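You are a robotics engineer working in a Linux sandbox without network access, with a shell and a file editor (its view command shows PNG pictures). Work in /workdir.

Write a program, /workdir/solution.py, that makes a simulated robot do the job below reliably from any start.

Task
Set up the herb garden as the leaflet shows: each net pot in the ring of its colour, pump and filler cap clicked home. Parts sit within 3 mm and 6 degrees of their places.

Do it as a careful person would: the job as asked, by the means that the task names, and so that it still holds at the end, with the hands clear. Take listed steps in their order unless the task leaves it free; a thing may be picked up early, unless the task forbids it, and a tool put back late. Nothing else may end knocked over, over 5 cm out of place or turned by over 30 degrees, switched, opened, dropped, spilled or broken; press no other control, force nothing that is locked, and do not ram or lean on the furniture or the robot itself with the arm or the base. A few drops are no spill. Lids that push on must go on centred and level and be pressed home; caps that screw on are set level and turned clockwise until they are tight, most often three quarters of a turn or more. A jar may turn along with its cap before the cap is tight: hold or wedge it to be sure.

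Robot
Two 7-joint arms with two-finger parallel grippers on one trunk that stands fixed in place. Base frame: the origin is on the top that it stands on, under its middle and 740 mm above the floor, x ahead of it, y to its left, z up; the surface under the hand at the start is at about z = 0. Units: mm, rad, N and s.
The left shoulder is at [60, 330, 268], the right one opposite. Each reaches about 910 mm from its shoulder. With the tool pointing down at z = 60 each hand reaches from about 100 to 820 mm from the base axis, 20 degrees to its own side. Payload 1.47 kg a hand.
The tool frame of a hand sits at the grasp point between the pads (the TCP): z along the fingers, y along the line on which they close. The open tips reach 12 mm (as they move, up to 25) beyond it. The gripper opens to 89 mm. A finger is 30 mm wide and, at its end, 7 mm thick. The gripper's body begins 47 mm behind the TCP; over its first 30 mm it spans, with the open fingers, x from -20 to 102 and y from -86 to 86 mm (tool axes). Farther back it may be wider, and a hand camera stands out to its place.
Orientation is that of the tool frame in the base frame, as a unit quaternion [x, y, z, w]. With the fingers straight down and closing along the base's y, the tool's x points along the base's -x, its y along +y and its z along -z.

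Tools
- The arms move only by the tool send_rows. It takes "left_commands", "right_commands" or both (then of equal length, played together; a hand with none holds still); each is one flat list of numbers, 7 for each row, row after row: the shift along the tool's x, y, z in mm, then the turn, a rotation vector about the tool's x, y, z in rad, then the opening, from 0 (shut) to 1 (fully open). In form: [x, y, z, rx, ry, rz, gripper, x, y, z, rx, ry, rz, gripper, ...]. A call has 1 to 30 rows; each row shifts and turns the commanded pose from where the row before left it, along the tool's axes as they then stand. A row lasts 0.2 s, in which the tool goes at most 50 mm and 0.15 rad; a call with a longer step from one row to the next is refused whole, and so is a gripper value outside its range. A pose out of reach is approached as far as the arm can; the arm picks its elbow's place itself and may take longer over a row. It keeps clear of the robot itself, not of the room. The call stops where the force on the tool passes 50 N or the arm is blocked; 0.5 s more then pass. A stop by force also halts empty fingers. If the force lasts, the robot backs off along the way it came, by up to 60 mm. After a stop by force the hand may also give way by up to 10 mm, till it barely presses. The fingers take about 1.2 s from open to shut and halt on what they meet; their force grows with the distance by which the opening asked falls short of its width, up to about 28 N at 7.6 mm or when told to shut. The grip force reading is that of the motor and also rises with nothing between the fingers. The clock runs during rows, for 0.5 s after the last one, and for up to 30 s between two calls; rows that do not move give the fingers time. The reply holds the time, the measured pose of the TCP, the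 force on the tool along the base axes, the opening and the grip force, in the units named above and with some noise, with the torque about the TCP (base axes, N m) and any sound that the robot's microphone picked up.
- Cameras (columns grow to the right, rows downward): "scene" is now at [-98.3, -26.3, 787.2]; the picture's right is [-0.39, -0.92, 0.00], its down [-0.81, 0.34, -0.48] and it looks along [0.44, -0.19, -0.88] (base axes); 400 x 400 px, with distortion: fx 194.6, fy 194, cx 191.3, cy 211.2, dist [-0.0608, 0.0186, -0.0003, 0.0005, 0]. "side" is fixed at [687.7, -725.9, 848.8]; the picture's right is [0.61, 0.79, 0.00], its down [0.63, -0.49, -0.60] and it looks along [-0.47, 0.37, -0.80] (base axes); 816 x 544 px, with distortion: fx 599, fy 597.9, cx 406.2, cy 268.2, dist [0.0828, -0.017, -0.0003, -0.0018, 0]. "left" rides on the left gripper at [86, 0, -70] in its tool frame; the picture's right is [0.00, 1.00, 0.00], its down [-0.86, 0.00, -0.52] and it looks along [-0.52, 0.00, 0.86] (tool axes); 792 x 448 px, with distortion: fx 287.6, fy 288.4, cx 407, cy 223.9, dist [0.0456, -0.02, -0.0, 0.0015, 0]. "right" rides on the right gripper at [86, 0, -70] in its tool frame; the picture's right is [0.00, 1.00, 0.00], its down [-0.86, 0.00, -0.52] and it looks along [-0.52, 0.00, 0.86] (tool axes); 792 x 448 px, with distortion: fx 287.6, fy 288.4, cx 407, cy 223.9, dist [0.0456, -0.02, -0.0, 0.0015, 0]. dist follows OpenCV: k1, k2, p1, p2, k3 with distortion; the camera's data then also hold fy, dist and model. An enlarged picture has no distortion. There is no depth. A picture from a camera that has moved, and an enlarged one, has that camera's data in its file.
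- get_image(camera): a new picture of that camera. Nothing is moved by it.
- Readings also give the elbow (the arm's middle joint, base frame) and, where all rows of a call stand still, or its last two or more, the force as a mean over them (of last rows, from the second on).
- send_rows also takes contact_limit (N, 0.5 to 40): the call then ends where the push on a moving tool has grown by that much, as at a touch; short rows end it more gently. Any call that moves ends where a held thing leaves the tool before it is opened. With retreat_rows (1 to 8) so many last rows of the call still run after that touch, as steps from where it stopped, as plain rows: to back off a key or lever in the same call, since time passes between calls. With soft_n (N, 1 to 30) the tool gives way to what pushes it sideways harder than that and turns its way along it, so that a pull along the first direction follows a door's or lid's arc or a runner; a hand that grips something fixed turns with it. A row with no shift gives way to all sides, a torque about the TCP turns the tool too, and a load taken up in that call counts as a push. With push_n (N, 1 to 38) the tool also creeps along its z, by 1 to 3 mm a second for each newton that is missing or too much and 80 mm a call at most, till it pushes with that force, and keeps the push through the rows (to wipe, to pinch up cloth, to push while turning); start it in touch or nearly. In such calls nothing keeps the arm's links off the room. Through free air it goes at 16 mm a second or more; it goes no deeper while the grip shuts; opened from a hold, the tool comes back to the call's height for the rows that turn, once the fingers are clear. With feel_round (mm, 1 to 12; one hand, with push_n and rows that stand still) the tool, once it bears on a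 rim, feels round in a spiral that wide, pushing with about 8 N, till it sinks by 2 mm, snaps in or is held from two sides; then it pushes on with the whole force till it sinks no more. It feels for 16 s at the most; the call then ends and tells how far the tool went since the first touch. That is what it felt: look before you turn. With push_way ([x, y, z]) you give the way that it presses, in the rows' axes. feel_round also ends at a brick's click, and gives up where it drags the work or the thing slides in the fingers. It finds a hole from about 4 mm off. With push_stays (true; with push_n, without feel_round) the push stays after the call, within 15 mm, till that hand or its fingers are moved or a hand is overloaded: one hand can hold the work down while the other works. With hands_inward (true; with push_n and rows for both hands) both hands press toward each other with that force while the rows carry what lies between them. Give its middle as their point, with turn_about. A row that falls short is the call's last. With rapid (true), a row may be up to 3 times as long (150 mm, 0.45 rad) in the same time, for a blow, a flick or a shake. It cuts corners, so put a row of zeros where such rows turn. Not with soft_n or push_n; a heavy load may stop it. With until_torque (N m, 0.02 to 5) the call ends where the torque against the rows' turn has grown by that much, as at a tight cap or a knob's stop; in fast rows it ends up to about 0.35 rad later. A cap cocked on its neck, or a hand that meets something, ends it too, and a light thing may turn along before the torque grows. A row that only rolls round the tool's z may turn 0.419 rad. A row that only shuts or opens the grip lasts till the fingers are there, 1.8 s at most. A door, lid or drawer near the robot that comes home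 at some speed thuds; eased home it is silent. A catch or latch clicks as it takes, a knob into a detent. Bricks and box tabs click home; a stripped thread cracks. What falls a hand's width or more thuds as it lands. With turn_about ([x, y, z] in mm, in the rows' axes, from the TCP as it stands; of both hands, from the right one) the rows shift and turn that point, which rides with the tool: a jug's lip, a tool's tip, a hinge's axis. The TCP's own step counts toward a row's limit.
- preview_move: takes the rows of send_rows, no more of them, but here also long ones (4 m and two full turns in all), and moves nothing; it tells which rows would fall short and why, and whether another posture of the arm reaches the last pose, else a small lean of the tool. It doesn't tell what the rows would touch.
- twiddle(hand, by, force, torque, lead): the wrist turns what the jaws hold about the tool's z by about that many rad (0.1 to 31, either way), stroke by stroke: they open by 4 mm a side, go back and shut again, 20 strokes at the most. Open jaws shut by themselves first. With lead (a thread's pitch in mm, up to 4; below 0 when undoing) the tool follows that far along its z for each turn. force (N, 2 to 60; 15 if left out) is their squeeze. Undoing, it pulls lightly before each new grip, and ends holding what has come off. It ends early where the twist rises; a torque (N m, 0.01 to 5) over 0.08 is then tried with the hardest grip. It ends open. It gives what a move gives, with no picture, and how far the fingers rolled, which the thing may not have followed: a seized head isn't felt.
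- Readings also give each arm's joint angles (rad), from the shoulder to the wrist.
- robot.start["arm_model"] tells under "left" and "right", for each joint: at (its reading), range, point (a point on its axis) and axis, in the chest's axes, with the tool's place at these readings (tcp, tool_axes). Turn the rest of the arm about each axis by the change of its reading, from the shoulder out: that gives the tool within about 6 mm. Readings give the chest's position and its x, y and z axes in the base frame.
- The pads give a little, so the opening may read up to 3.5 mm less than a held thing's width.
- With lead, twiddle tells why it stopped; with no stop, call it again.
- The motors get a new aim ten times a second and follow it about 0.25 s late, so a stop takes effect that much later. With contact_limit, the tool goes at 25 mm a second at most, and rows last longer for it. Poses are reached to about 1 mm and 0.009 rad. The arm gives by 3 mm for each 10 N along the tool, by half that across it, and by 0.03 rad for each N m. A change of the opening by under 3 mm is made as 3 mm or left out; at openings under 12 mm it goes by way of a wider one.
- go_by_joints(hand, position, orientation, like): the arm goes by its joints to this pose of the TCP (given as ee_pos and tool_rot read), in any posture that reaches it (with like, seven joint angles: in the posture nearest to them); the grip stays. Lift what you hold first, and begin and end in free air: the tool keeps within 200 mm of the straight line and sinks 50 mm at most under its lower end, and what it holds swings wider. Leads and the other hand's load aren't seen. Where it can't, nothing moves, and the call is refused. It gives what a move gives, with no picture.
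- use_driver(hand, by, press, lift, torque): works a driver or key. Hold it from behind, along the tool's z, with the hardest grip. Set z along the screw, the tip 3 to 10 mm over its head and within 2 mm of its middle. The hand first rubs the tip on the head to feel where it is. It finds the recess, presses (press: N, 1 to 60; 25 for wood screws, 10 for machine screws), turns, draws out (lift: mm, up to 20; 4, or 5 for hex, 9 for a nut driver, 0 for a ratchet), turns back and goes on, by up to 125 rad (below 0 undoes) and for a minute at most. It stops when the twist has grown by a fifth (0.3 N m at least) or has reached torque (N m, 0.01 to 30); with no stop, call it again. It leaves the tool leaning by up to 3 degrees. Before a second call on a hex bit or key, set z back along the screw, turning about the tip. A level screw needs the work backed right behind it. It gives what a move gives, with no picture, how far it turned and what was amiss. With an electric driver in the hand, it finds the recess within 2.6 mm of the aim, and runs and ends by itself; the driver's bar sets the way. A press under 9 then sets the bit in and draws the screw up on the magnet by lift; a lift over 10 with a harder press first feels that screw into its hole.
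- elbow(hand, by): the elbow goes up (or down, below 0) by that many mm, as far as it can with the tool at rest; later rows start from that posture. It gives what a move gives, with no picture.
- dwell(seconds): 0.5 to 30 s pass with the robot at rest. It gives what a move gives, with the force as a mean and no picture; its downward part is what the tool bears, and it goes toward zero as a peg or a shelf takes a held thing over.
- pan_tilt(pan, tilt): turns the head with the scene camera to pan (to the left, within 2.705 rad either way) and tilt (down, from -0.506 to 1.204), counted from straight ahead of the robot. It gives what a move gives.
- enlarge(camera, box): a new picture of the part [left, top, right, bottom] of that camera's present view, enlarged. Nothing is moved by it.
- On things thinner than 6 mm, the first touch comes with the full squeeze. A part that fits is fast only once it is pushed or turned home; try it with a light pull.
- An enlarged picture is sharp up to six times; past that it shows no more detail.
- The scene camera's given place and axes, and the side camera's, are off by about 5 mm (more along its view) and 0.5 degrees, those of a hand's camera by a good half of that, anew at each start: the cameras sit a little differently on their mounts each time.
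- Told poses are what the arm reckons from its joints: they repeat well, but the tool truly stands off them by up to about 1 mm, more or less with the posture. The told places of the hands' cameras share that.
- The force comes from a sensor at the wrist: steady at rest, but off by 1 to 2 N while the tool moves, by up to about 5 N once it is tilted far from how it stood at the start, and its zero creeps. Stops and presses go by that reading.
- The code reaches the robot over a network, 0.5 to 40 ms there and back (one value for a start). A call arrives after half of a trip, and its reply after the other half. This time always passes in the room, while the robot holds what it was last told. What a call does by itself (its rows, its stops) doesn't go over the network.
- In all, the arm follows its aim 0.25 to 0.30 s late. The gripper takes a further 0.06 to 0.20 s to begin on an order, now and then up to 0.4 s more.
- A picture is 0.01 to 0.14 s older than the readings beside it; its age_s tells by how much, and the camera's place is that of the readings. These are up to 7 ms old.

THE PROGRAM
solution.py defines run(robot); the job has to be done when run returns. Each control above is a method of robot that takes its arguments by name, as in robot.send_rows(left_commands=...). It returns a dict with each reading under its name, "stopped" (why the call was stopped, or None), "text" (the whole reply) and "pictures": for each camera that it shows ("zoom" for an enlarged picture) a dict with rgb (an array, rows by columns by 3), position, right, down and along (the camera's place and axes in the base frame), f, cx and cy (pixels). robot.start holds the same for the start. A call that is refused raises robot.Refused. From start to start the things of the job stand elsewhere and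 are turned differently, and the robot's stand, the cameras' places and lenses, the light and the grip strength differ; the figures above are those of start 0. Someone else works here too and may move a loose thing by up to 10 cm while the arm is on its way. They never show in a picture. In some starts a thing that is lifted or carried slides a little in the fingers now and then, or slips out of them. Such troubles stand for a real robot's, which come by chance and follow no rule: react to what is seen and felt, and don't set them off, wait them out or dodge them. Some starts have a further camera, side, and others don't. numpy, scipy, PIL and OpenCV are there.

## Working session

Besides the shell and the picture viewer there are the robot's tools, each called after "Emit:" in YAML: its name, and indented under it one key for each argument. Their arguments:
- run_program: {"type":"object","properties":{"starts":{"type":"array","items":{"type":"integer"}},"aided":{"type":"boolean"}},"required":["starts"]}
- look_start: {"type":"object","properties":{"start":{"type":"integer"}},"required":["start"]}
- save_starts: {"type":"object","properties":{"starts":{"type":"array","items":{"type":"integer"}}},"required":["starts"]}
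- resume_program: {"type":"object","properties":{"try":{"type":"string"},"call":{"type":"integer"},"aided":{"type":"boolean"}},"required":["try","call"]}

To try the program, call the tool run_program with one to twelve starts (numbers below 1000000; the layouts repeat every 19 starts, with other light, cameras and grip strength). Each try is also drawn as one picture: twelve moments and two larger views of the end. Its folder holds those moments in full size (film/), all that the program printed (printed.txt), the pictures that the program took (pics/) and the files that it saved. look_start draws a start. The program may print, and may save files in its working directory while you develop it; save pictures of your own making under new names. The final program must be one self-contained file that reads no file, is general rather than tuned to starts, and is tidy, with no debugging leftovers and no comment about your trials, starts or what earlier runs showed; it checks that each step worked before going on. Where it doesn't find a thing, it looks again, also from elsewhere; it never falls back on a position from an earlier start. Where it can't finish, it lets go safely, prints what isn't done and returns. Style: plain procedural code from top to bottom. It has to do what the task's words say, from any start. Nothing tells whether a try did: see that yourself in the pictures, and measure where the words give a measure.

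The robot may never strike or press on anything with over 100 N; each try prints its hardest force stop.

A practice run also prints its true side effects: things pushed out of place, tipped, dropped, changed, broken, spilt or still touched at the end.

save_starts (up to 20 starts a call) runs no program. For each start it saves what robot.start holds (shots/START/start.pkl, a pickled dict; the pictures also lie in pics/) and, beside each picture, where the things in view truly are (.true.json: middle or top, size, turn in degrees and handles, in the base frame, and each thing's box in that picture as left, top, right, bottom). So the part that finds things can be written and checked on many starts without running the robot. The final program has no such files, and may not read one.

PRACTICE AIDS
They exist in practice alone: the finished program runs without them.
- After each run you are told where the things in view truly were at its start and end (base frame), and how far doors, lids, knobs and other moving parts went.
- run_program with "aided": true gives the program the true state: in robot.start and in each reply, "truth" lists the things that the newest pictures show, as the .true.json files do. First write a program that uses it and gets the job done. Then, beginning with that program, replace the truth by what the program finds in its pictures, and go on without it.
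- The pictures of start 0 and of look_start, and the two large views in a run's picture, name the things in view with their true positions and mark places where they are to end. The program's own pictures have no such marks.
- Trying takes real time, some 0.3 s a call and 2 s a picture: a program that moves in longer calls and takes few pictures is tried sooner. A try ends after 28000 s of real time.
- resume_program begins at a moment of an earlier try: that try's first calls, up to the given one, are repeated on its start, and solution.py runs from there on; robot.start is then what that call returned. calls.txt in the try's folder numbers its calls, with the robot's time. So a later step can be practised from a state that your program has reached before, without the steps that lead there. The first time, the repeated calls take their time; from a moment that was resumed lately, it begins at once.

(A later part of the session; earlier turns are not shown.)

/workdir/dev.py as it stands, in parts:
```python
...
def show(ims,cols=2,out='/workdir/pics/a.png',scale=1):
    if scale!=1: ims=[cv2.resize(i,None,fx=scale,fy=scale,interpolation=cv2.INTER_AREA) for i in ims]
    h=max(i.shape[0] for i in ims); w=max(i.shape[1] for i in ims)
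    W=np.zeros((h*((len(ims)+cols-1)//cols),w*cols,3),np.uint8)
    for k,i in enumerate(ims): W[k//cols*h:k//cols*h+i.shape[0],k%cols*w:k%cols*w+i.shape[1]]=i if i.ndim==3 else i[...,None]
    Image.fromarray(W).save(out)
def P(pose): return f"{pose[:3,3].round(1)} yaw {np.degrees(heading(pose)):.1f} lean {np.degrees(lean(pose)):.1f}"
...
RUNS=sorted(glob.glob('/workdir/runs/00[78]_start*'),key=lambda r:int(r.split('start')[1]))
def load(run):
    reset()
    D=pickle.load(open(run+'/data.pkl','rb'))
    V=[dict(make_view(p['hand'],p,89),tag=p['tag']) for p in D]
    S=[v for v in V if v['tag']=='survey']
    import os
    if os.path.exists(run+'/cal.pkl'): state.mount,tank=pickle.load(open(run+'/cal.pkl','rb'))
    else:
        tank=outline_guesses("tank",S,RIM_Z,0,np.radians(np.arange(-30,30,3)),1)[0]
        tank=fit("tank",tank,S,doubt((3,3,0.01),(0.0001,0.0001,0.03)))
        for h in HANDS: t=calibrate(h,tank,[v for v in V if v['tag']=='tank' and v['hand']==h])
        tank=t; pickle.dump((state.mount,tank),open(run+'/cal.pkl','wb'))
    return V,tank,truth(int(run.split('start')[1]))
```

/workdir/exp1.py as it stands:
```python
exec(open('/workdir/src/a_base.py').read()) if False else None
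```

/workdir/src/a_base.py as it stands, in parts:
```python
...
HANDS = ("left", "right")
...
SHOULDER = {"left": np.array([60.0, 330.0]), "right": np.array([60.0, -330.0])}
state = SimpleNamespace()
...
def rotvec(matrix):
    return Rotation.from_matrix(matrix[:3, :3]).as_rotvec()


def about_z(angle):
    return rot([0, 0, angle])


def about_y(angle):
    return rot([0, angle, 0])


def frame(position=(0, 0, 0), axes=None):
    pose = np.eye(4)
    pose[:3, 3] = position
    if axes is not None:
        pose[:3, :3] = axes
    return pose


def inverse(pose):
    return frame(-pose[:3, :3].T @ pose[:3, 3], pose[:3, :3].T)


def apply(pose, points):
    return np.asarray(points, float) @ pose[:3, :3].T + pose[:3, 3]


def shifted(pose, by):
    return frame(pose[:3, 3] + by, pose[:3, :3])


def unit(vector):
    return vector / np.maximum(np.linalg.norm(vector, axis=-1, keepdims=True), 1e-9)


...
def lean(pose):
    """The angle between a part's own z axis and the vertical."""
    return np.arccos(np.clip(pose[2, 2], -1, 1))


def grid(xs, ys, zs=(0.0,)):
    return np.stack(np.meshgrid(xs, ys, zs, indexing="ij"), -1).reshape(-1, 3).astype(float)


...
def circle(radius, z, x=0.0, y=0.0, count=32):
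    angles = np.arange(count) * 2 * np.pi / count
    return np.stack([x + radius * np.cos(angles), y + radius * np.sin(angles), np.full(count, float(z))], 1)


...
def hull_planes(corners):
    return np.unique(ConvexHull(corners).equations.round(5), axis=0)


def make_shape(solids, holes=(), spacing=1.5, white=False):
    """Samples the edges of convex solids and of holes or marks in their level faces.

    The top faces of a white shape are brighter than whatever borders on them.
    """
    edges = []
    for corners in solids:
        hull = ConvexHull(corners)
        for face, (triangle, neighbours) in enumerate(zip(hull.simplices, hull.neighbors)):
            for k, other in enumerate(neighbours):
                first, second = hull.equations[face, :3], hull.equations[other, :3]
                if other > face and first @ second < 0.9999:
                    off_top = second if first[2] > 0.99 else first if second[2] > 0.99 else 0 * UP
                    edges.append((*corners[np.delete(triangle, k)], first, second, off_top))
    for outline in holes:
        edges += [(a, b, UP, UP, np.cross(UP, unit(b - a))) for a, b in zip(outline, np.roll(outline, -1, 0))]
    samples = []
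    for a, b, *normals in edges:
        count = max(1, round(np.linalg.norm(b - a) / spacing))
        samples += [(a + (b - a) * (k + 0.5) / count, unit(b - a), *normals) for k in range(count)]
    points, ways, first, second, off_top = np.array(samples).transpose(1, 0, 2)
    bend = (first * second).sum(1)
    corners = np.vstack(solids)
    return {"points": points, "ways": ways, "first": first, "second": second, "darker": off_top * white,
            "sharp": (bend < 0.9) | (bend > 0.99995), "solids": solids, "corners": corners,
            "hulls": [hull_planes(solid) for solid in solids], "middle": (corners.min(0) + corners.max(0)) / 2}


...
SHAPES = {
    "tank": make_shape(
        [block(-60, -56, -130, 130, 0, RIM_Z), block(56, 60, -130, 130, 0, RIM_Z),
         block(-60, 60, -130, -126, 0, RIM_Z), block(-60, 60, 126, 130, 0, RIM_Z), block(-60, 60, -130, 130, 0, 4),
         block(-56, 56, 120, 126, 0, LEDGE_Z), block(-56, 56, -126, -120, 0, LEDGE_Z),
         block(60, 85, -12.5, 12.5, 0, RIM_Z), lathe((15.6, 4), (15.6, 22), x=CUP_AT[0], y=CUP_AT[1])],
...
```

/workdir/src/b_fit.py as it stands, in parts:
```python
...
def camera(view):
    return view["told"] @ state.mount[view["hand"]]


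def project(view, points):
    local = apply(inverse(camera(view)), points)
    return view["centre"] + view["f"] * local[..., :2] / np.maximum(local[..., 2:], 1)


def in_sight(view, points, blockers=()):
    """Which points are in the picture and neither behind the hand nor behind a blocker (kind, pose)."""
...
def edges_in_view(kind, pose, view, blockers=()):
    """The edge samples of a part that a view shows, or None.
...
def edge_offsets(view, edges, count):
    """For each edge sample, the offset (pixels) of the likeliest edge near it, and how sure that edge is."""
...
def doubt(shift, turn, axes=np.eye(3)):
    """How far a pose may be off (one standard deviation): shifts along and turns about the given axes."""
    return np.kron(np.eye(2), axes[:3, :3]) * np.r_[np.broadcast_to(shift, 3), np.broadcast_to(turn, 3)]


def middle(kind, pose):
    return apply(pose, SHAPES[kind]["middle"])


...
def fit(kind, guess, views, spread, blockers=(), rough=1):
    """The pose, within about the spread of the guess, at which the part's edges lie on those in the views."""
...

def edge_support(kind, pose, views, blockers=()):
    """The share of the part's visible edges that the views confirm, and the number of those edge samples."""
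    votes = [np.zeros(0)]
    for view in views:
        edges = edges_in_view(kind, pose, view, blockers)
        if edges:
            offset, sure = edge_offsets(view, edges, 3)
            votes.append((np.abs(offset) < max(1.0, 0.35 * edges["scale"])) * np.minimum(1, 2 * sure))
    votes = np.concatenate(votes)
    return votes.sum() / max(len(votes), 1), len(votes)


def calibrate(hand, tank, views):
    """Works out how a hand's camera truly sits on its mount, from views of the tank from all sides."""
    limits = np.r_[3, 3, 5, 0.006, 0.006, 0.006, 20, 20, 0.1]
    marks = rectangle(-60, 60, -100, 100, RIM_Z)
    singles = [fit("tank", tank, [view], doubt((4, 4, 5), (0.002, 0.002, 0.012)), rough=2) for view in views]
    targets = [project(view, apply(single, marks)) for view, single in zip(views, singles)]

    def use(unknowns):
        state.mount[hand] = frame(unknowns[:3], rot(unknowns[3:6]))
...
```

View /workdir/pics/a.png

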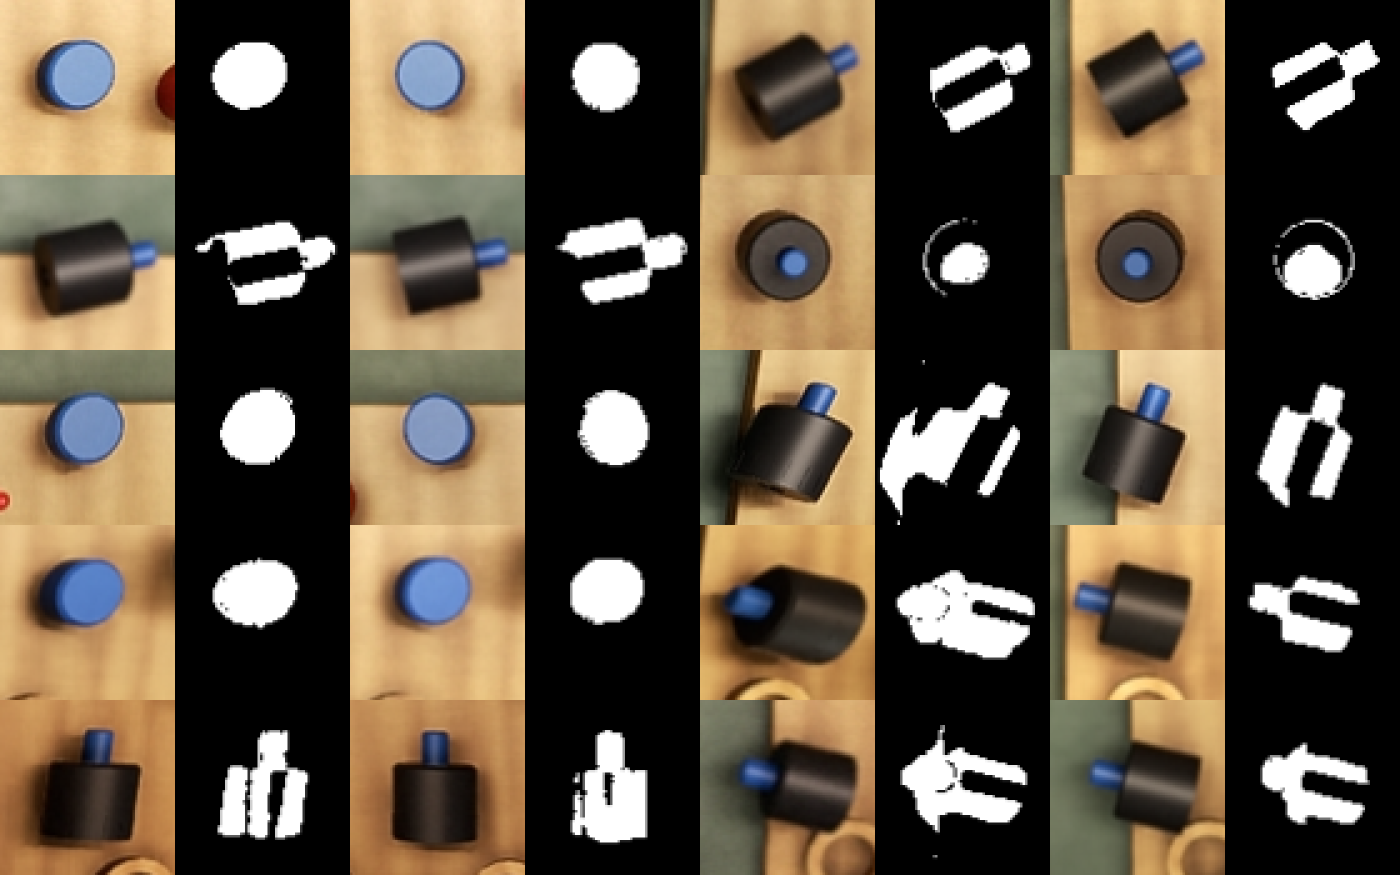

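```bash
cd /workdir; python - <<'E'
s=open('src/b_fit.py').read()
a=s.index('def edge_support'); b=s.index('def calibrate')
s=s[:a]+'''def edge_support(kind, pose, views, blockers=()):
    """The share of the part's visible edges that the views confirm; each view may be a little off as a whole."""
    votes, total = 0, 10
    for view in views:
        edges = edges_in_view(kind, pose, view, blockers)
        if edges:
            slack = max(1.0, 0.35 * edges["scale"])
            offset, sure = edge_offsets(view, edges, int(2 * slack) + 2)
            shifts = grid(*[np.linspace(-1.2, 1.2, 7) * slack] * 2)[:, :2]
            votes += ((np.abs(offset - shifts @ edges["normals"].T) < 0.8 * slack) @ np.minimum(1, 2 * sure)).max()
            total += len(offset)
    return votes / total


'''+s[b:]
open('src/b_fit.py','w').write(s)
E
cat > src/c_find.py <<'E'


# ---------------------------------------------------------------- finding the parts

CELL = 2.0
PLAN_X, PLAN_Y = np.arange(-60, 700, CELL), np.arange(-820, 820, CELL)

# Ranges of hue (degrees), saturation and value, once the tank has been made white.
COLOURS = {
    "green": [(95, 150, 0.4, 1, 0.04, 9)],
    "purple": [(250, 310, 0.4, 1, 0.03, 9)],
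    "yellow": [(43, 72, 0.52, 1, 0.25, 9), (31, 43, 0.78, 1, 0.2, 9)],
    "orange": [(4, 33, 0.7, 1, 0.2, 9)],
    "red": [(-14, 8, 0.5, 1, 0.22, 9)],
    "brown": [(5, 28, 0.35, 0.92, 0.2, 0.56), (0, 35, 0.4, 1, 0.03, 0.2)],
    "blue": [(200, 240, 0.32, 1, 0.12, 9)],
    "black and blue": [(-30, 45, 0, 0.35, 0, 0.55), (180, 330, 0, 0.35, 0, 0.55), (-30, 330, 0, 0.8, 0, 0.16),
                       (200, 240, 0.32, 1, 0.12, 9)],
    "white and green": [(-30, 330, 0, 0.22, 0.68, 9), (95, 150, 0.3, 1, 0.4, 9)],
}
# How far each kind of part leans in the ways in which it can come to rest.
RESTS = {"float": (0, 1.57), "pump": (0, 1.57), "pot": (0, 1.38, np.pi), "plug": (0, 1.455, np.pi),
         "cap": (0, 1.57, np.pi), "lamp": (0, -0.35)}


def plan_point(index, z):
    return np.array([PLAN_X[index[0]], PLAN_Y[index[1]], z])


def plan_cells(points):
    """Column and row in the plan."""
    return (points[..., 1::-1] - [PLAN_Y[0], PLAN_X[0]]) / CELL


def paint(image, outlines, value):
    for outline in outlines:
        cv2.fillConvexPoly(image, cv2.convexHull(np.clip(8 * outline, -1e6, 1e6).astype(np.int32)), value, shift=3)
    return image


def outlines_in(view, kind, pose):
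    return [project(view, apply(pose, solid)) for solid in SHAPES[kind]["solids"]]


def from_above(view, image, z):
    """An image of the view redrawn on the level plane at height z, and the mask of what it covers."""
    lens = np.array([[view["f"], 0, view["centre"][0]], [0, view["f"], view["centre"][1]], [0, 0, 1]])
    to_pixels = lens @ inverse(camera(view))[:3] @ [[0, CELL, PLAN_X[0]], [CELL, 0, PLAN_Y[0]], [0, 0, z], [0, 0, 1]]
    free = paint(np.ones(image.shape[:2], np.float32), [project(view, box) for box in view["fingers"]], 0)
    flags = cv2.INTER_LINEAR | cv2.WARP_INVERSE_MAP
    drawn, covered = (cv2.warpPerspective(each, to_pixels, (len(PLAN_Y), len(PLAN_X)), flags=flags)
                      for each in (image, free))
    depth = np.add.outer(to_pixels[2, 1] * np.arange(len(PLAN_X)), to_pixels[2, 0] * np.arange(len(PLAN_Y)))
    return drawn, cv2.erode(covered, np.ones((3, 3))) * (depth + to_pixels[2, 2] > 0) > 0.99


def peaks(scores, least, apart, most):
    """The indices of the highest scores that lie some way apart."""
    scores, found = scores.astype(np.float32), []
    while len(found) < most and scores.max() > least:
        found.append(np.unravel_index(scores.argmax(), scores.shape))
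        cv2.circle(scores, (int(found[-1][1]), int(found[-1][0])), int(apart / CELL), -1, -1)
    return found


def colours_at(views, points, blockers):
    colours = []
    for view in views:
        columns, rows = project(view, points[in_sight(view, points, blockers)]).astype(int).T
        colours += list(view["smooth"][rows, columns])
    return np.array(colours)


def white_point(views, tank):
    """The colour of the tank's floor where it is brightest without being overexposed."""
    floor = apply(tank, grid(np.arange(-50, 51, 10), np.arange(-110, 111, 10), [4.1]))
    colours = colours_at(views, floor, [("tank", tank)])
    colours = colours[np.argsort(colours.max(1) % 250)[-len(colours) // 10:]]
    return np.median(colours / colours.mean(1, keepdims=True), 0).astype(np.float32)


def map_table(views, tank):
    """Two masks of the plan: where the table top is bare, and how far it extends."""
    around = apply(tank, grid([-80, 110, 130, 150], np.arange(-120, 121, 10)))
    colour = np.median(unit(np.vstack([colours_at([view], around, [("tank", tank)]).reshape(-1, 3)
                                       / state.white[view["hand"]] for view in views])), 0)
    votes = seen = 0
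    for view in views:
        alike = np.linalg.norm(unit(view["smooth"] / state.white[view["hand"]]) - colour, axis=2) < 0.06
        drawn, covered = from_above(view, alike.astype(np.float32), 0)
        votes, seen = votes + drawn * covered, seen + covered
    bare = cv2.morphologyEx((votes > 0.6 * seen).astype(np.uint8), cv2.MORPH_OPEN, np.ones((15, 15)))
    return bare > 0, paint(bare.copy(), [np.argwhere(bare)[:, ::-1]], 1) > 0


def colour_mask(view, colour):
    if "hsv" not in view:
        balanced = view["smooth"] / state.white[view["hand"]] / 255
        hue, saturation, value = cv2.split(cv2.cvtColor(balanced, cv2.COLOR_RGB2HSV))
        view["hsv"] = cv2.merge([(hue + 30) % 360 - 30, saturation, value])
    return np.any([cv2.inRange(view["hsv"], limits[::2], limits[1::2]) for limits in COLOURS[colour]], 0)


def colour_plans(views, colour, z, blockers):
    """For each view, a plan that is positive where the colour is, negative where it is not and 0 where unknown."""
    plans = []
    for view in views:
        image = np.where(colour_mask(view, colour), 1, -0.7).astype(np.float32)
        for kind, pose in blockers:
            if in_sight(view, apply(pose, SHAPES[kind]["points"][::10])).any():
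                paint(image, outlines_in(view, kind, pose), 0)
        plans.append(np.multiply(*from_above(view, image, z)))
    return np.array(plans)


def colour_share(kind, colour, pose, views, blockers):
    """The share of a part's silhouettes that has its colour."""
    inside = matching = 0
    for view in views:
        points = apply(pose, SHAPES[kind]["inside"])
        columns, rows = project(view, points[in_sight(view, points, blockers)]).round().astype(int).T
        if len(rows):
            inside, matching = inside + len(rows), matching + colour_mask(view, colour)[rows, columns].sum()
    return matching / (inside + 5)


def resting(kind, spot, leaning, turn):
    """The pose of a part that rests with its middle over a spot of the ground."""
    axes = about_z(turn) @ about_y(leaning)
    return frame(spot - [*(axes @ SHAPES[kind]["middle"])[:2], (SHAPES[kind]["corners"] @ axes[2]).min()], axes)


def silhouette_match(kind, pose, views, plans, index, z, reach):
    """Shifts a pose, by up to reach cells, to where its silhouettes cover most of the colour; gives score and pose."""
    half = int(np.ptp(SHAPES[kind]["corners"], axis=0).max() / 2 / CELL) + 14
    size, total = 2 * (half + reach) + 1, 0
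    for view, plan in zip(views, plans):
        eye = camera(view)[:3, 3]
        rays = [apply(pose, solid) - eye for solid in SHAPES[kind]["solids"]]
        outlines = [plan_cells(eye + ray * (z - eye[2]) / ray[:, 2:]) - index[::-1] + half for ray in rays]
        stencil = paint(np.zeros((2 * half + 1,) * 2, np.float32), outlines, 1)
        window = cv2.getRectSubPix(plan, (size, size), (float(index[1]), float(index[0])))
        total = total + cv2.matchTemplate(window, stencil, cv2.TM_CCORR) / len(views)
    shift = CELL * (np.array(np.unravel_index(total.argmax(), total.shape)) - reach)
    return total.max(), shifted(pose, [*shift, 0])


def colour_guesses(kind, colour, views, ground, area, blockers, most):
    """For each patch of a part's colour, the pose that explains it best in each way of resting."""
    z, large = ground + 18, kind == "lamp"
    plans = colour_plans(views, colour, z, blockers)
    marks = colour_plans(views, colour.split()[-1], z, blockers) if " " in colour else plans
    share, marked = ((each > 0).sum(0) / ((each != 0).sum(0) + 1.0) for each in (plans, marks))
    patches = np.sqrt(cv2.GaussianBlur(share, (0, 0), 5) * cv2.GaussianBlur(marked, (0, 0), 3))
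    guesses = []
    for index in peaks(patches * area, 0.1, 110 if large else 30, most):
        seeing = [k for k, plan in enumerate(plans)
                  if np.abs(cv2.getRectSubPix(plan, (9, 9), (float(index[1]), float(index[0])))).mean() > 0.1]
        for leaning in RESTS[kind] if seeing else ():
            turns = np.radians(np.arange(0, 360, 8 if large else 20 if 0 < leaning < 3 else 360))
            matches = [silhouette_match(kind, resting(kind, plan_point(index, ground), leaning, turn),
                                        [views[k] for k in seeing], plans[seeing], index, z, 55 if large else 12)
                       for turn in turns]
            for ends in ([matches] if len(turns) == 1 else opposite_ends(matches)):
                guesses.append(max(ends, key=lambda match: match[0]))
    return [pose for score, pose in sorted(guesses, key=lambda match: -match[0]) if score > 0]


def opposite_ends(matches):
    """Splits matches at evenly spaced turns into those near the best one and those that face the other way."""
    best, count = int(np.argmax([score for score, _ in matches])), len(matches)
    return [[matches[(best + side + k) % count] for k in (-1, 0, 1)] for side in (0, count // 2)]


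def outline_guesses(kind, views, rest, z, turns, area, most):
    """Poses, shifted and turned from a pose of rest, whose level edges at height z match those seen from above."""
    field, count = 0, 0.3
    for view in views:
        drawn, covered = from_above(view, view["smooth"], z)
        gx, gy = (cv2.Sobel(drawn, -1, *order, scale=1 / 8) for order in ((0, 1), (1, 0)))
        xx, yy, xy = (gx * gx).sum(2), (gy * gy).sum(2), (gx * gy).sum(2)
        field = field + covered[..., None] * np.dstack([xx - yy, 2 * xy]) / (xx + yy + 9)[..., None]
        count = count + covered
    field = cv2.GaussianBlur((field / count[..., None]).astype(np.float32), (0, 0), 0.7)
    points, ways = apply(rest, SHAPES[kind]["points"]), SHAPES[kind]["ways"] @ rest[:3, :3].T
    level = (np.abs(points[:, 2] - z) < 4) & (np.abs(ways[:, 2]) < 0.1)
    half = int(np.linalg.norm(points[level, :2], axis=1).max() / CELL) + 2
    scores = []
    for turn in turns:
        cells = np.rint(points[level] @ about_z(turn).T / CELL).astype(int)[:, :2] + half
        doubled = 2 * (np.arctan2(ways[level, 1], ways[level, 0]) + turn)
        stencil = np.zeros((2 * half + 1, 2 * half + 1, 2), np.float32)
        np.add.at(stencil, tuple(cells.T), -np.column_stack([np.cos(doubled), np.sin(doubled)]) / level.sum())
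        scores.append(sum(cv2.filter2D(field[..., k], -1, stencil[..., k], borderType=cv2.BORDER_CONSTANT)
                          for k in range(2)))
    scores = np.array(scores)
    return [frame(plan_point(index, 0), about_z(turns[scores[(slice(None), *index)].argmax()])) @ rest
            for index in peaks(scores.max(0) * area, 0.1, 20, most)]
E
python - <<'E'
s=open('/workdir/src/a_base.py').read()
s=s.replace('''    corners = np.vstack(solids)
    return {''','''    corners, hulls = np.vstack(solids), [hull_planes(solid) for solid in solids]
    inside, skin = [], [points[::max(1, round(3 / spacing))]]
    for solid, planes in zip(solids, hulls):
        low, high = solid.min(0), solid.max(0)
        filling = grid(*(np.linspace(a, b, int((b - a) / (2 * spacing)) + 3) for a, b in zip(low, high)))
        depth = -(filling @ planes[:, :3].T + planes[:, 3]).max(1)
        inside.append(filling[depth > 1])
        skin.append(filling[np.abs(depth) < 0.01])
    return {''').replace('''            "hulls": [hull_planes(solid) for solid in solids], "middle"''','''            "hulls": hulls, "inside": np.vstack(inside), "skin": np.vstack(skin),
            "middle"''')
open('/workdir/src/a_base.py','w').write(s)
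E
cat > t13.py <<'E'
from dev import *
import sys
print({k:(len(s['inside']),len(s['skin'])) for k,s in SHAPES.items()}) if sys.argv[1]=='0' else 0
def rep(kind,colour,n,R,T,known,t):
    R.sort(key=lambda r:-r[0]-r[1]); out=[]; line=f'  {colour[:6]} {kind}:'
    for r in R:
        dup=any(np.linalg.norm(middle(kind,r[2])-middle(kind,o))<22 for o in out)
        if len(out)<n and not dup:
            out.append(r[2]); known.append((kind,r[2])); m=middle(kind,r[2])
            tt=min([t for t in T if t['name'].endswith(kind)] or T,key=lambda t:np.linalg.norm(m-t['centre'])); err=np.linalg.norm((m-tt['centre'])[:2]); le=np.degrees(lean(r[2]))
            line+=f' [e{r[0]:.2f} c{r[1]:.2f} L{le:.0f}'+(f" BAD {m.round()} {tt['centre']} {tt['tilt']}" if kind not in('cap','pump') and (err>3 or abs(le-tt['tilt'])>5) else '')+']'
    rest=[r for r in R if not any(np.linalg.norm(middle(kind,r[2])-middle(kind,o))<4 and r[2][:3,2]@o[:3,2]>0.95 for o in out)]
    print(line,'MISSING' if len(out)<n else '','next',[(round(float(r[0]),2),round(float(r[1]),2),int(np.degrees(lean(r[2])))) for r in rest[:1]],f'{time.time()-t:.1f}s')
for run in RUNS[int(sys.argv[1]):int(sys.argv[2])]:
    V,tank,T=load(run)
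    state.white={h:white_point([v for v in V if v['hand']==h and v['tag']!='near'],tank) for h in HANDS}
    S=[v for v in V if v['tag']=='survey']
    bare,area=map_table(S,tank)
    fixed=[('leaflet',shifted(tank,[208,0,0])),('pole',frame())]+[('column',frame([*SHOULDER[h],0])) for h in HANDS]
    known=[]
    print(run[-2:])
    for kind,colour,n in (('pot','yellow',1),('pot','orange',1),('pot','green',1),('pot','purple',1),('float','red',1),('plug','brown',4),('cap','blue',1),('pump','black and blue',1),('lamp','white and green',1)):
        t=time.time(); B=fixed+known+[('tank',tank)]*(kind=='lamp')
        G=colour_guesses(kind,colour,S,4,area,B,n+2); R=[]; B=fixed+[('tank',tank)]
        for g in G[:4*n+2]:
            sp=doubt((6,6,6),(0.1,0.1,0.06)) if kind=='lamp' else doubt((3,3,3),(0.04,0.04,0.15))
            p=fit(kind,g,S,sp,B,rough=2)
            R.append((edge_support(kind,p,S,B),colour_share(kind,colour,p,S,B),p))
        rep(kind,colour,n,R,T,known,t)
    known.append(('tank',tank))
    for kind,n,foot,top,turns,most,sp in (('deck',1,20,25,np.arange(-180,180,4),2,doubt((3,3,3),(0.005,0.005,0.03))),('post',1,8,178,np.arange(-45,45,10),8,doubt((3,3,2),(0.005,0.005,0.1))),('dome',4,6,40,[0],8,doubt((3,3,3),(0.1,0.1,0)))):
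        t=time.time(); free=area.astype(np.uint8)
        for k,p in known+fixed: paint(free,[plan_cells(apply(p,s)) for s in SHAPES[k]['solids']],0)
        G=outline_guesses(kind,S,frame((0,0,foot)),top,np.radians(turns),free,most); R=[]
        for g in G:
            p=fit(kind,g,S,sp,fixed+known,rough=2); R.append((edge_support(kind,p,S,fixed+known),0,p))
        rep(kind,'',n,R,T,known,t)
E
sed -i 's/outline_guesses("tank",S,RIM_Z,0,np.radians(np.arange(-30,30,3)),1)/outline_guesses("tank",S,frame(),RIM_Z,np.radians(np.arange(-30,30,3)),1,1)/' dev.py
(python t13.py 0 5 > o1.txt &  python t13.py 5 10 > o2.txt; wait); cat o1.txt o2.txt | python -c "
import sys,re,collections
L=sys.stdin.read().splitlines(); print(L[0])
d=collections.defaultdict(list)
for l in L[1:]:
    if not l.startswith(' '): cur=l; continue
    if 'BAD' in l or 'MISSING' in l: print(cur,l)
    k=l.split(':')[0].split()[-1]
    d[k]+= [(float(a),float(b)) for a,b in re.findall(r'e([\d.]+) c([\d.]+)',l)]
    d[k+' next']+=[(float(a),float(b)) for a,b in re.findall(r'next \[\(([\d.]+), ([\d.]+)',l)]
    d[k+' t']+=[(float(l.split()[-1][:-1]),0)]
for k,v in d.items():
    if v: print(k,'e',min(v)[0],max(v)[0],'c',min(x[1] for x in v),max(x[1] for x in v))
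"
```

```text
{'tank': (3517, 10708), 'deck': (870, 3250), 'lamp': (1022, 2140), 'post': (1075, 1332), 'float': (736, 1112), 'pump': (1030, 854), 'pot': (1748, 1278), 'plug': (1268, 820), 'dome': (3105, 1038), 'cap': (409, 522), 'leaflet': (2700, 1586), 'rack': (470, 1370), 'column': (1179, 2040), 'pole': (594, 2804)}
19   orange pot: [e0.35 c0.89 L79 BAD [ 129. -800.   21.] [84.0, -568.0, 22.0] 0]  next [(0.35, 0.89, 77)] 1.0s
22   brown plug: [e0.84 c0.88 L1] [e0.66 c0.95 L86 BAD [-12. 797.  14.] [353.0, 3.0, 35.0] 0] [e0.70 c0.90 L2] [e0.71 c0.88 L1]  next [(0.6, 0.98, 177)] 4.0s
24   orange pot: [e0.58 c0.98 L1 BAD [171. -54.  23.] [174.0, -56.0, 30.0] 0]  next [(0.34, 0.93, 173)] 1.4s
24   green pot: [e0.62 c0.90 L1 BAD [ 188. -176.   26.] [190.0, -178.0, 30.0] 0]  next [(0.34, 0.76, 173)] 1.5s
24   purple pot: [e0.70 c0.84 L78 BAD [152.  64.  13.] [155.0, 61.0, 17.0] 79]  next [(0.38, 0.72, 177)] 1.3s
24   red float: [e0.65 c0.86 L1 BAD [ 399. -111.   42.] [400.0, -115.0, 43.0] 0]  next [(0.33, 0.67, 85)] 0.9s
24   white  lamp: [e0.62 c0.94 L1 BAD [354. 462.  28.] [355.0, 459.0, 28.0] 0]  next [(0.57, 0.77, 2)] 3.8s
24    deck: [e0.69 c0.00 L0 BAD [216. 458.  34.] [217.0, 454.0, 32.0] 0]  next [(0.55, 0.0, 0)] 4.4s
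24    post: [e0.59 c0.00 L0 BAD [412. 364.  93.] [415.0, 361.0, 93.0] 0]  next [(0.36, 0.0, 0)] 2.5s
24    dome: [e0.67 c0.00 L1] [e0.67 c0.00 L1] [e0.66 c0.00 L1] [e0.55 c0.00 L6 BAD [268. -23.  24.] [270.0, -26.0, 26.0] 0]  next [(0.38, 0.0, 4)] 2.3s
31   brown plug: [e0.85 c0.86 L2 BAD [ 389. -564.   37.] [393.0, -563.0, 35.0] 0] [e0.82 c0.84 L2] [e0.82 c0.84 L3 BAD [ 467. -569.   36.] [471.0, -568.0, 35.0] 0] [e0.57 c0.98 L80 BAD [ 461. -673.   16.] [465.0, -673.0, 13.0] 83]  next [(0.48, 0.94, 178)] 3.3s
31   white  lamp: MISSING next [] 3.1s
31    dome: [e0.75 c0.00 L1 BAD [ 317. -604.   28.] [320.0, -604.0, 26.0] 0] [e0.70 c0.00 L2] [e0.69 c0.00 L1] [e0.62 c0.00 L2]  next [(0.32, 0.0, 5)] 2.2s
33   white  lamp: [e0.45 c0.90 L6 BAD [375. 416.  23.] [377.0, 417.0, 28.0] 0]  next [(0.42, 0.92, 3)] 4.7s
33    post: [e0.55 c0.00 L0 BAD [414. 308.  92.] [418.0, 309.0, 93.0] 0]  next [(0.28, 0.0, 0)] 2.2s
pot e 0.35 0.82 c 0.8 1.0
pot next e 0.26 0.4 c 0.69 0.97
pot t e 0.9 2.1 c 0 0
float e 0.65 0.91 c 0.86 0.94
float next e 0.26 0.43 c 0.61 0.71
float t e 0.2 0.9 c 0 0
plug e 0.57 0.96 c 0.84 0.98
plug next e 0.4 0.6 c 0.75 0.98
plug t e 2.7 5.2 c 0 0
cap e 0.58 0.8 c 0.93 0.99
cap next e 0.3 0.58 c 0.91 0.98
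cap t e 0.6 1.1 c 0 0
pump e 0.61 0.78 c 0.89 0.97
pump next e 0.29 0.55 c 0.82 0.93
pump t e 0.7 1.3 c 0 0
lamp e 0.45 0.73 c 0.9 0.97
lamp next e 0.42 0.62 c 0.71 0.92
lamp t e 2.3 5.8 c 0 0
deck e 0.59 0.82 c 0.0 0.0
deck next e 0.4 0.61 c 0.0 0.0
deck t e 3.3 4.8 c 0 0
post e 0.55 0.73 c 0.0 0.0
post next e 0.28 0.42 c 0.0 0.0
post t e 1.1 2.7 c 0 0
dome e 0.55 0.84 c 0.0 0.0
dome next e 0.27 0.46 c 0.0 0.0
dome t e 1.7 3.2 c 0 0
```

```bash
cd /workdir; cat > t15.py <<'E'
from dev import *
for run in [RUNS[3],RUNS[7],RUNS[8]]:
    V,tank,T=load(run)
    for h in HANDS:
        for mode in ('tank','all'):
            W=[v for v in V if v['hand']==h and (v['tag']=='tank' or mode=='all') and in_sight(v,apply(tank,SHAPES['tank']['corners'][:32])).mean()>0.7]
            state.mount[h]=np.eye(4)
            t=calibrate(h,tank,W)
            print(run[-2:],h,mode,len(W),state.mount[h][:3,3].round(1),(rotvec(state.mount[h])*1000).round(1),P(t))
            if mode=='all':
              for v in W:
                p=fit('tank',t,[v],doubt(3,0.01),rough=1)
                print('     ',v['tag'],(middle('tank',p)-middle('tank',t)).round(1),(rotvec(p@inverse(t))*1000).round(1),round(edge_support('tank',p,[v])[0] if 0 else edge_support('tank',p,[v]),2))
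E
python t15.py | head -70
```

```text
24 left tank 3 [ 6.8  2.9 -4.7] [  7.3 -17.1  -3.7] [256.5 173.2  -0. ] yaw -0.2 lean 0.0
24 left all 6 [-0.7  1.3 -4.9] [ 2.3  2.7 -5.3] [256.8 173.1  -0. ] yaw 0.3 lean 0.0
      survey [-0.2 -0.1 -0.6] [-0.4  4.8  1.2] 0.86
      survey [ 0.1  0.1 -0.4] [ 4.6  0.4 -0.4] 0.88
      tank [ 0.1 -0.1  0.6] [ 8.4 -5.3  0.1] 0.88
      tank [-0.6  0.1 -0.5] [1.1 7.2 0.1] 0.89
      tank [-2.3  0.1 -0.2] [5.6 3.7 1.9] 0.88
      near [-0.5 -0.9 -0.8] [-0.7  8.  -0.5] 0.77
24 right tank 4 [-0.4 -0.1  0.6] [-2.7  3.9 -7.1] [255.9 171.1  -0. ] yaw 0.6 lean 0.0
24 right all 4 [-0.4 -0.1  0.6] [-2.7  3.9 -7.1] [255.9 171.1  -0. ] yaw 0.6 lean 0.0
      tank [ 0.2  0.1 -0. ] [ 2.2 -4.2 -0.3] 0.83
      tank [-0.1 -0.2 -0.4] [-0.5  2.6  0.3] 0.87
      tank [-0.1  0.2  0.3] [2.6 0.1 0.1] 0.83
      tank [-0.  -0.1  0.2] [3.  1.  0.1] 0.85
31 left tank 2 [-2.4  0.2 -0.2] [-0.1 -3.1 -0.6] [ 305.9 -180.2   -0. ] yaw 0.1 lean 0.0
31 left all 2 [-2.4  0.2 -0.2] [-0.1 -3.1 -0.6] [ 305.9 -180.2   -0. ] yaw 0.1 lean 0.0
      tank [ 0.  -0.  -0.2] [0.9 1.7 0.1] 0.77
      tank [ 0.  -0.   0.1] [ 1.1  2.2 -0.2] 0.79
31 right tank 4 [ 2.7  0.4 -1.4] [ 0.3 -4.3  4.3] [ 305.1 -180.8   -0. ] yaw -0.4 lean 0.0
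31 right all 7 [ 2.9  0.4 -1.2] [ 0.5 -3.6 -0.8] [ 305.2 -180.8   -0. ] yaw -0.1 lean 0.0
      survey [-0.2  0.4 -0.2] [ 1.6 -0.2  0.8] 0.92
      survey [ 0.1 -0.6 -0.1] [ 0.3  3.2 -0.3] 0.71
      tank [-0.2  0.  -0.2] [-1.8  1.7 -0.3] 0.8
      tank [-0.1  0.1 -0.1] [ 0.9  4.1 -0.5] 0.83
      tank [-0.1 -0.1 -0.2] [ 0.7  3.1 -0.4] 0.82
      tank [ 0.2 -0.2 -0.4] [-1.4  4.6 -0.4] 0.85
      near [ 0.2  0.3 -0.4] [1.  6.  0.1] 0.83
33 left tank 2 [-2.5  0.1 -1.1] [ 3.9 -0.9  0.8] [306.1 118.9   0. ] yaw -0.5 lean 0.0
33 left all 3 [-4.  -0.8 -1.1] [ 1.3  5.6 -9.5] [306.1 118.9   0. ] yaw 0.2 lean 0.0
      survey [0.1 0.  0.1] [-0.8  0.   0.4] 0.79
      tank [ 0.   0.  -0.1] [ 0.  -1.6  0.4] 0.81
      tank [-0.2 -0.1 -0.1] [ 0.2  4.3 -0.8] 0.82
33 right tank 4 [-0.9  2.9 -6.2] [ 5.1  5.6 -1.2] [306.2 119.6   0. ] yaw 0.2 lean 0.0
33 right all 5 [-2.7  2.3 -6.3] [ 3.4 10.3  1. ] [306.2 119.7   0. ] yaw 0.2 lean 0.0
      survey [-0.   0.4 -0.8] [0.2 2.1 0.3] 0.87
      tank [-0.1  0.2 -0.1] [-2.2  4.2  0.4] 0.81
      tank [-0.  -0.1 -0.1] [-3.7  2.2  0.2] 0.84
      tank [ 0.2 -0.1  0.3] [ 4.2 -3.1  0.2] 0.85
      tank [-0.1 -0.1 -0. ] [4.8 1.4 1. ] 0.86
```

```bash
cd /workdir; cat > t16.py <<'E'
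from dev import *
ims=[]
for run in [RUNS[0],RUNS[2],RUNS[7]]:
    V,tank,T=load(run)
    state.white={h:white_point([v for v in V if v['hand']==h and v['tag']!='near'],tank) for h in HANDS}
    print(state.white)
    S=[v for v in V if v['tag']=='survey']
    bare,area=map_table(S,tank)
    ims.append(np.dstack([bare*255,area*120,area*0]).astype(np.uint8)[::-1,::-1])
for k in (4,5):
    ims.append(S[k]['rgb'])
ims.append(np.dstack([colour_mask(S[4],'white and green')*255,colour_mask(S[4],'green')*255,colour_mask(S[4],'green')*0]).astype(np.uint8))
show(ims,3,scale=0.7)
E
python t16.py
```

```text
{'left': array([1.028129  , 1.0217817 , 0.95063156], dtype=float32), 'right': array([1.0692039, 1.0093417, 0.9228622], dtype=float32)}
{'left': array([1.039832 , 1.0034311, 0.9574274], dtype=float32), 'right': array([1.0337045 , 1.003315  , 0.96302706], dtype=float32)}
{'left': array([1.1500655, 1.0239522, 0.8256507], dtype=float32), 'right': array([1.069605 , 1.0170832, 0.9138406], dtype=float32)}
```

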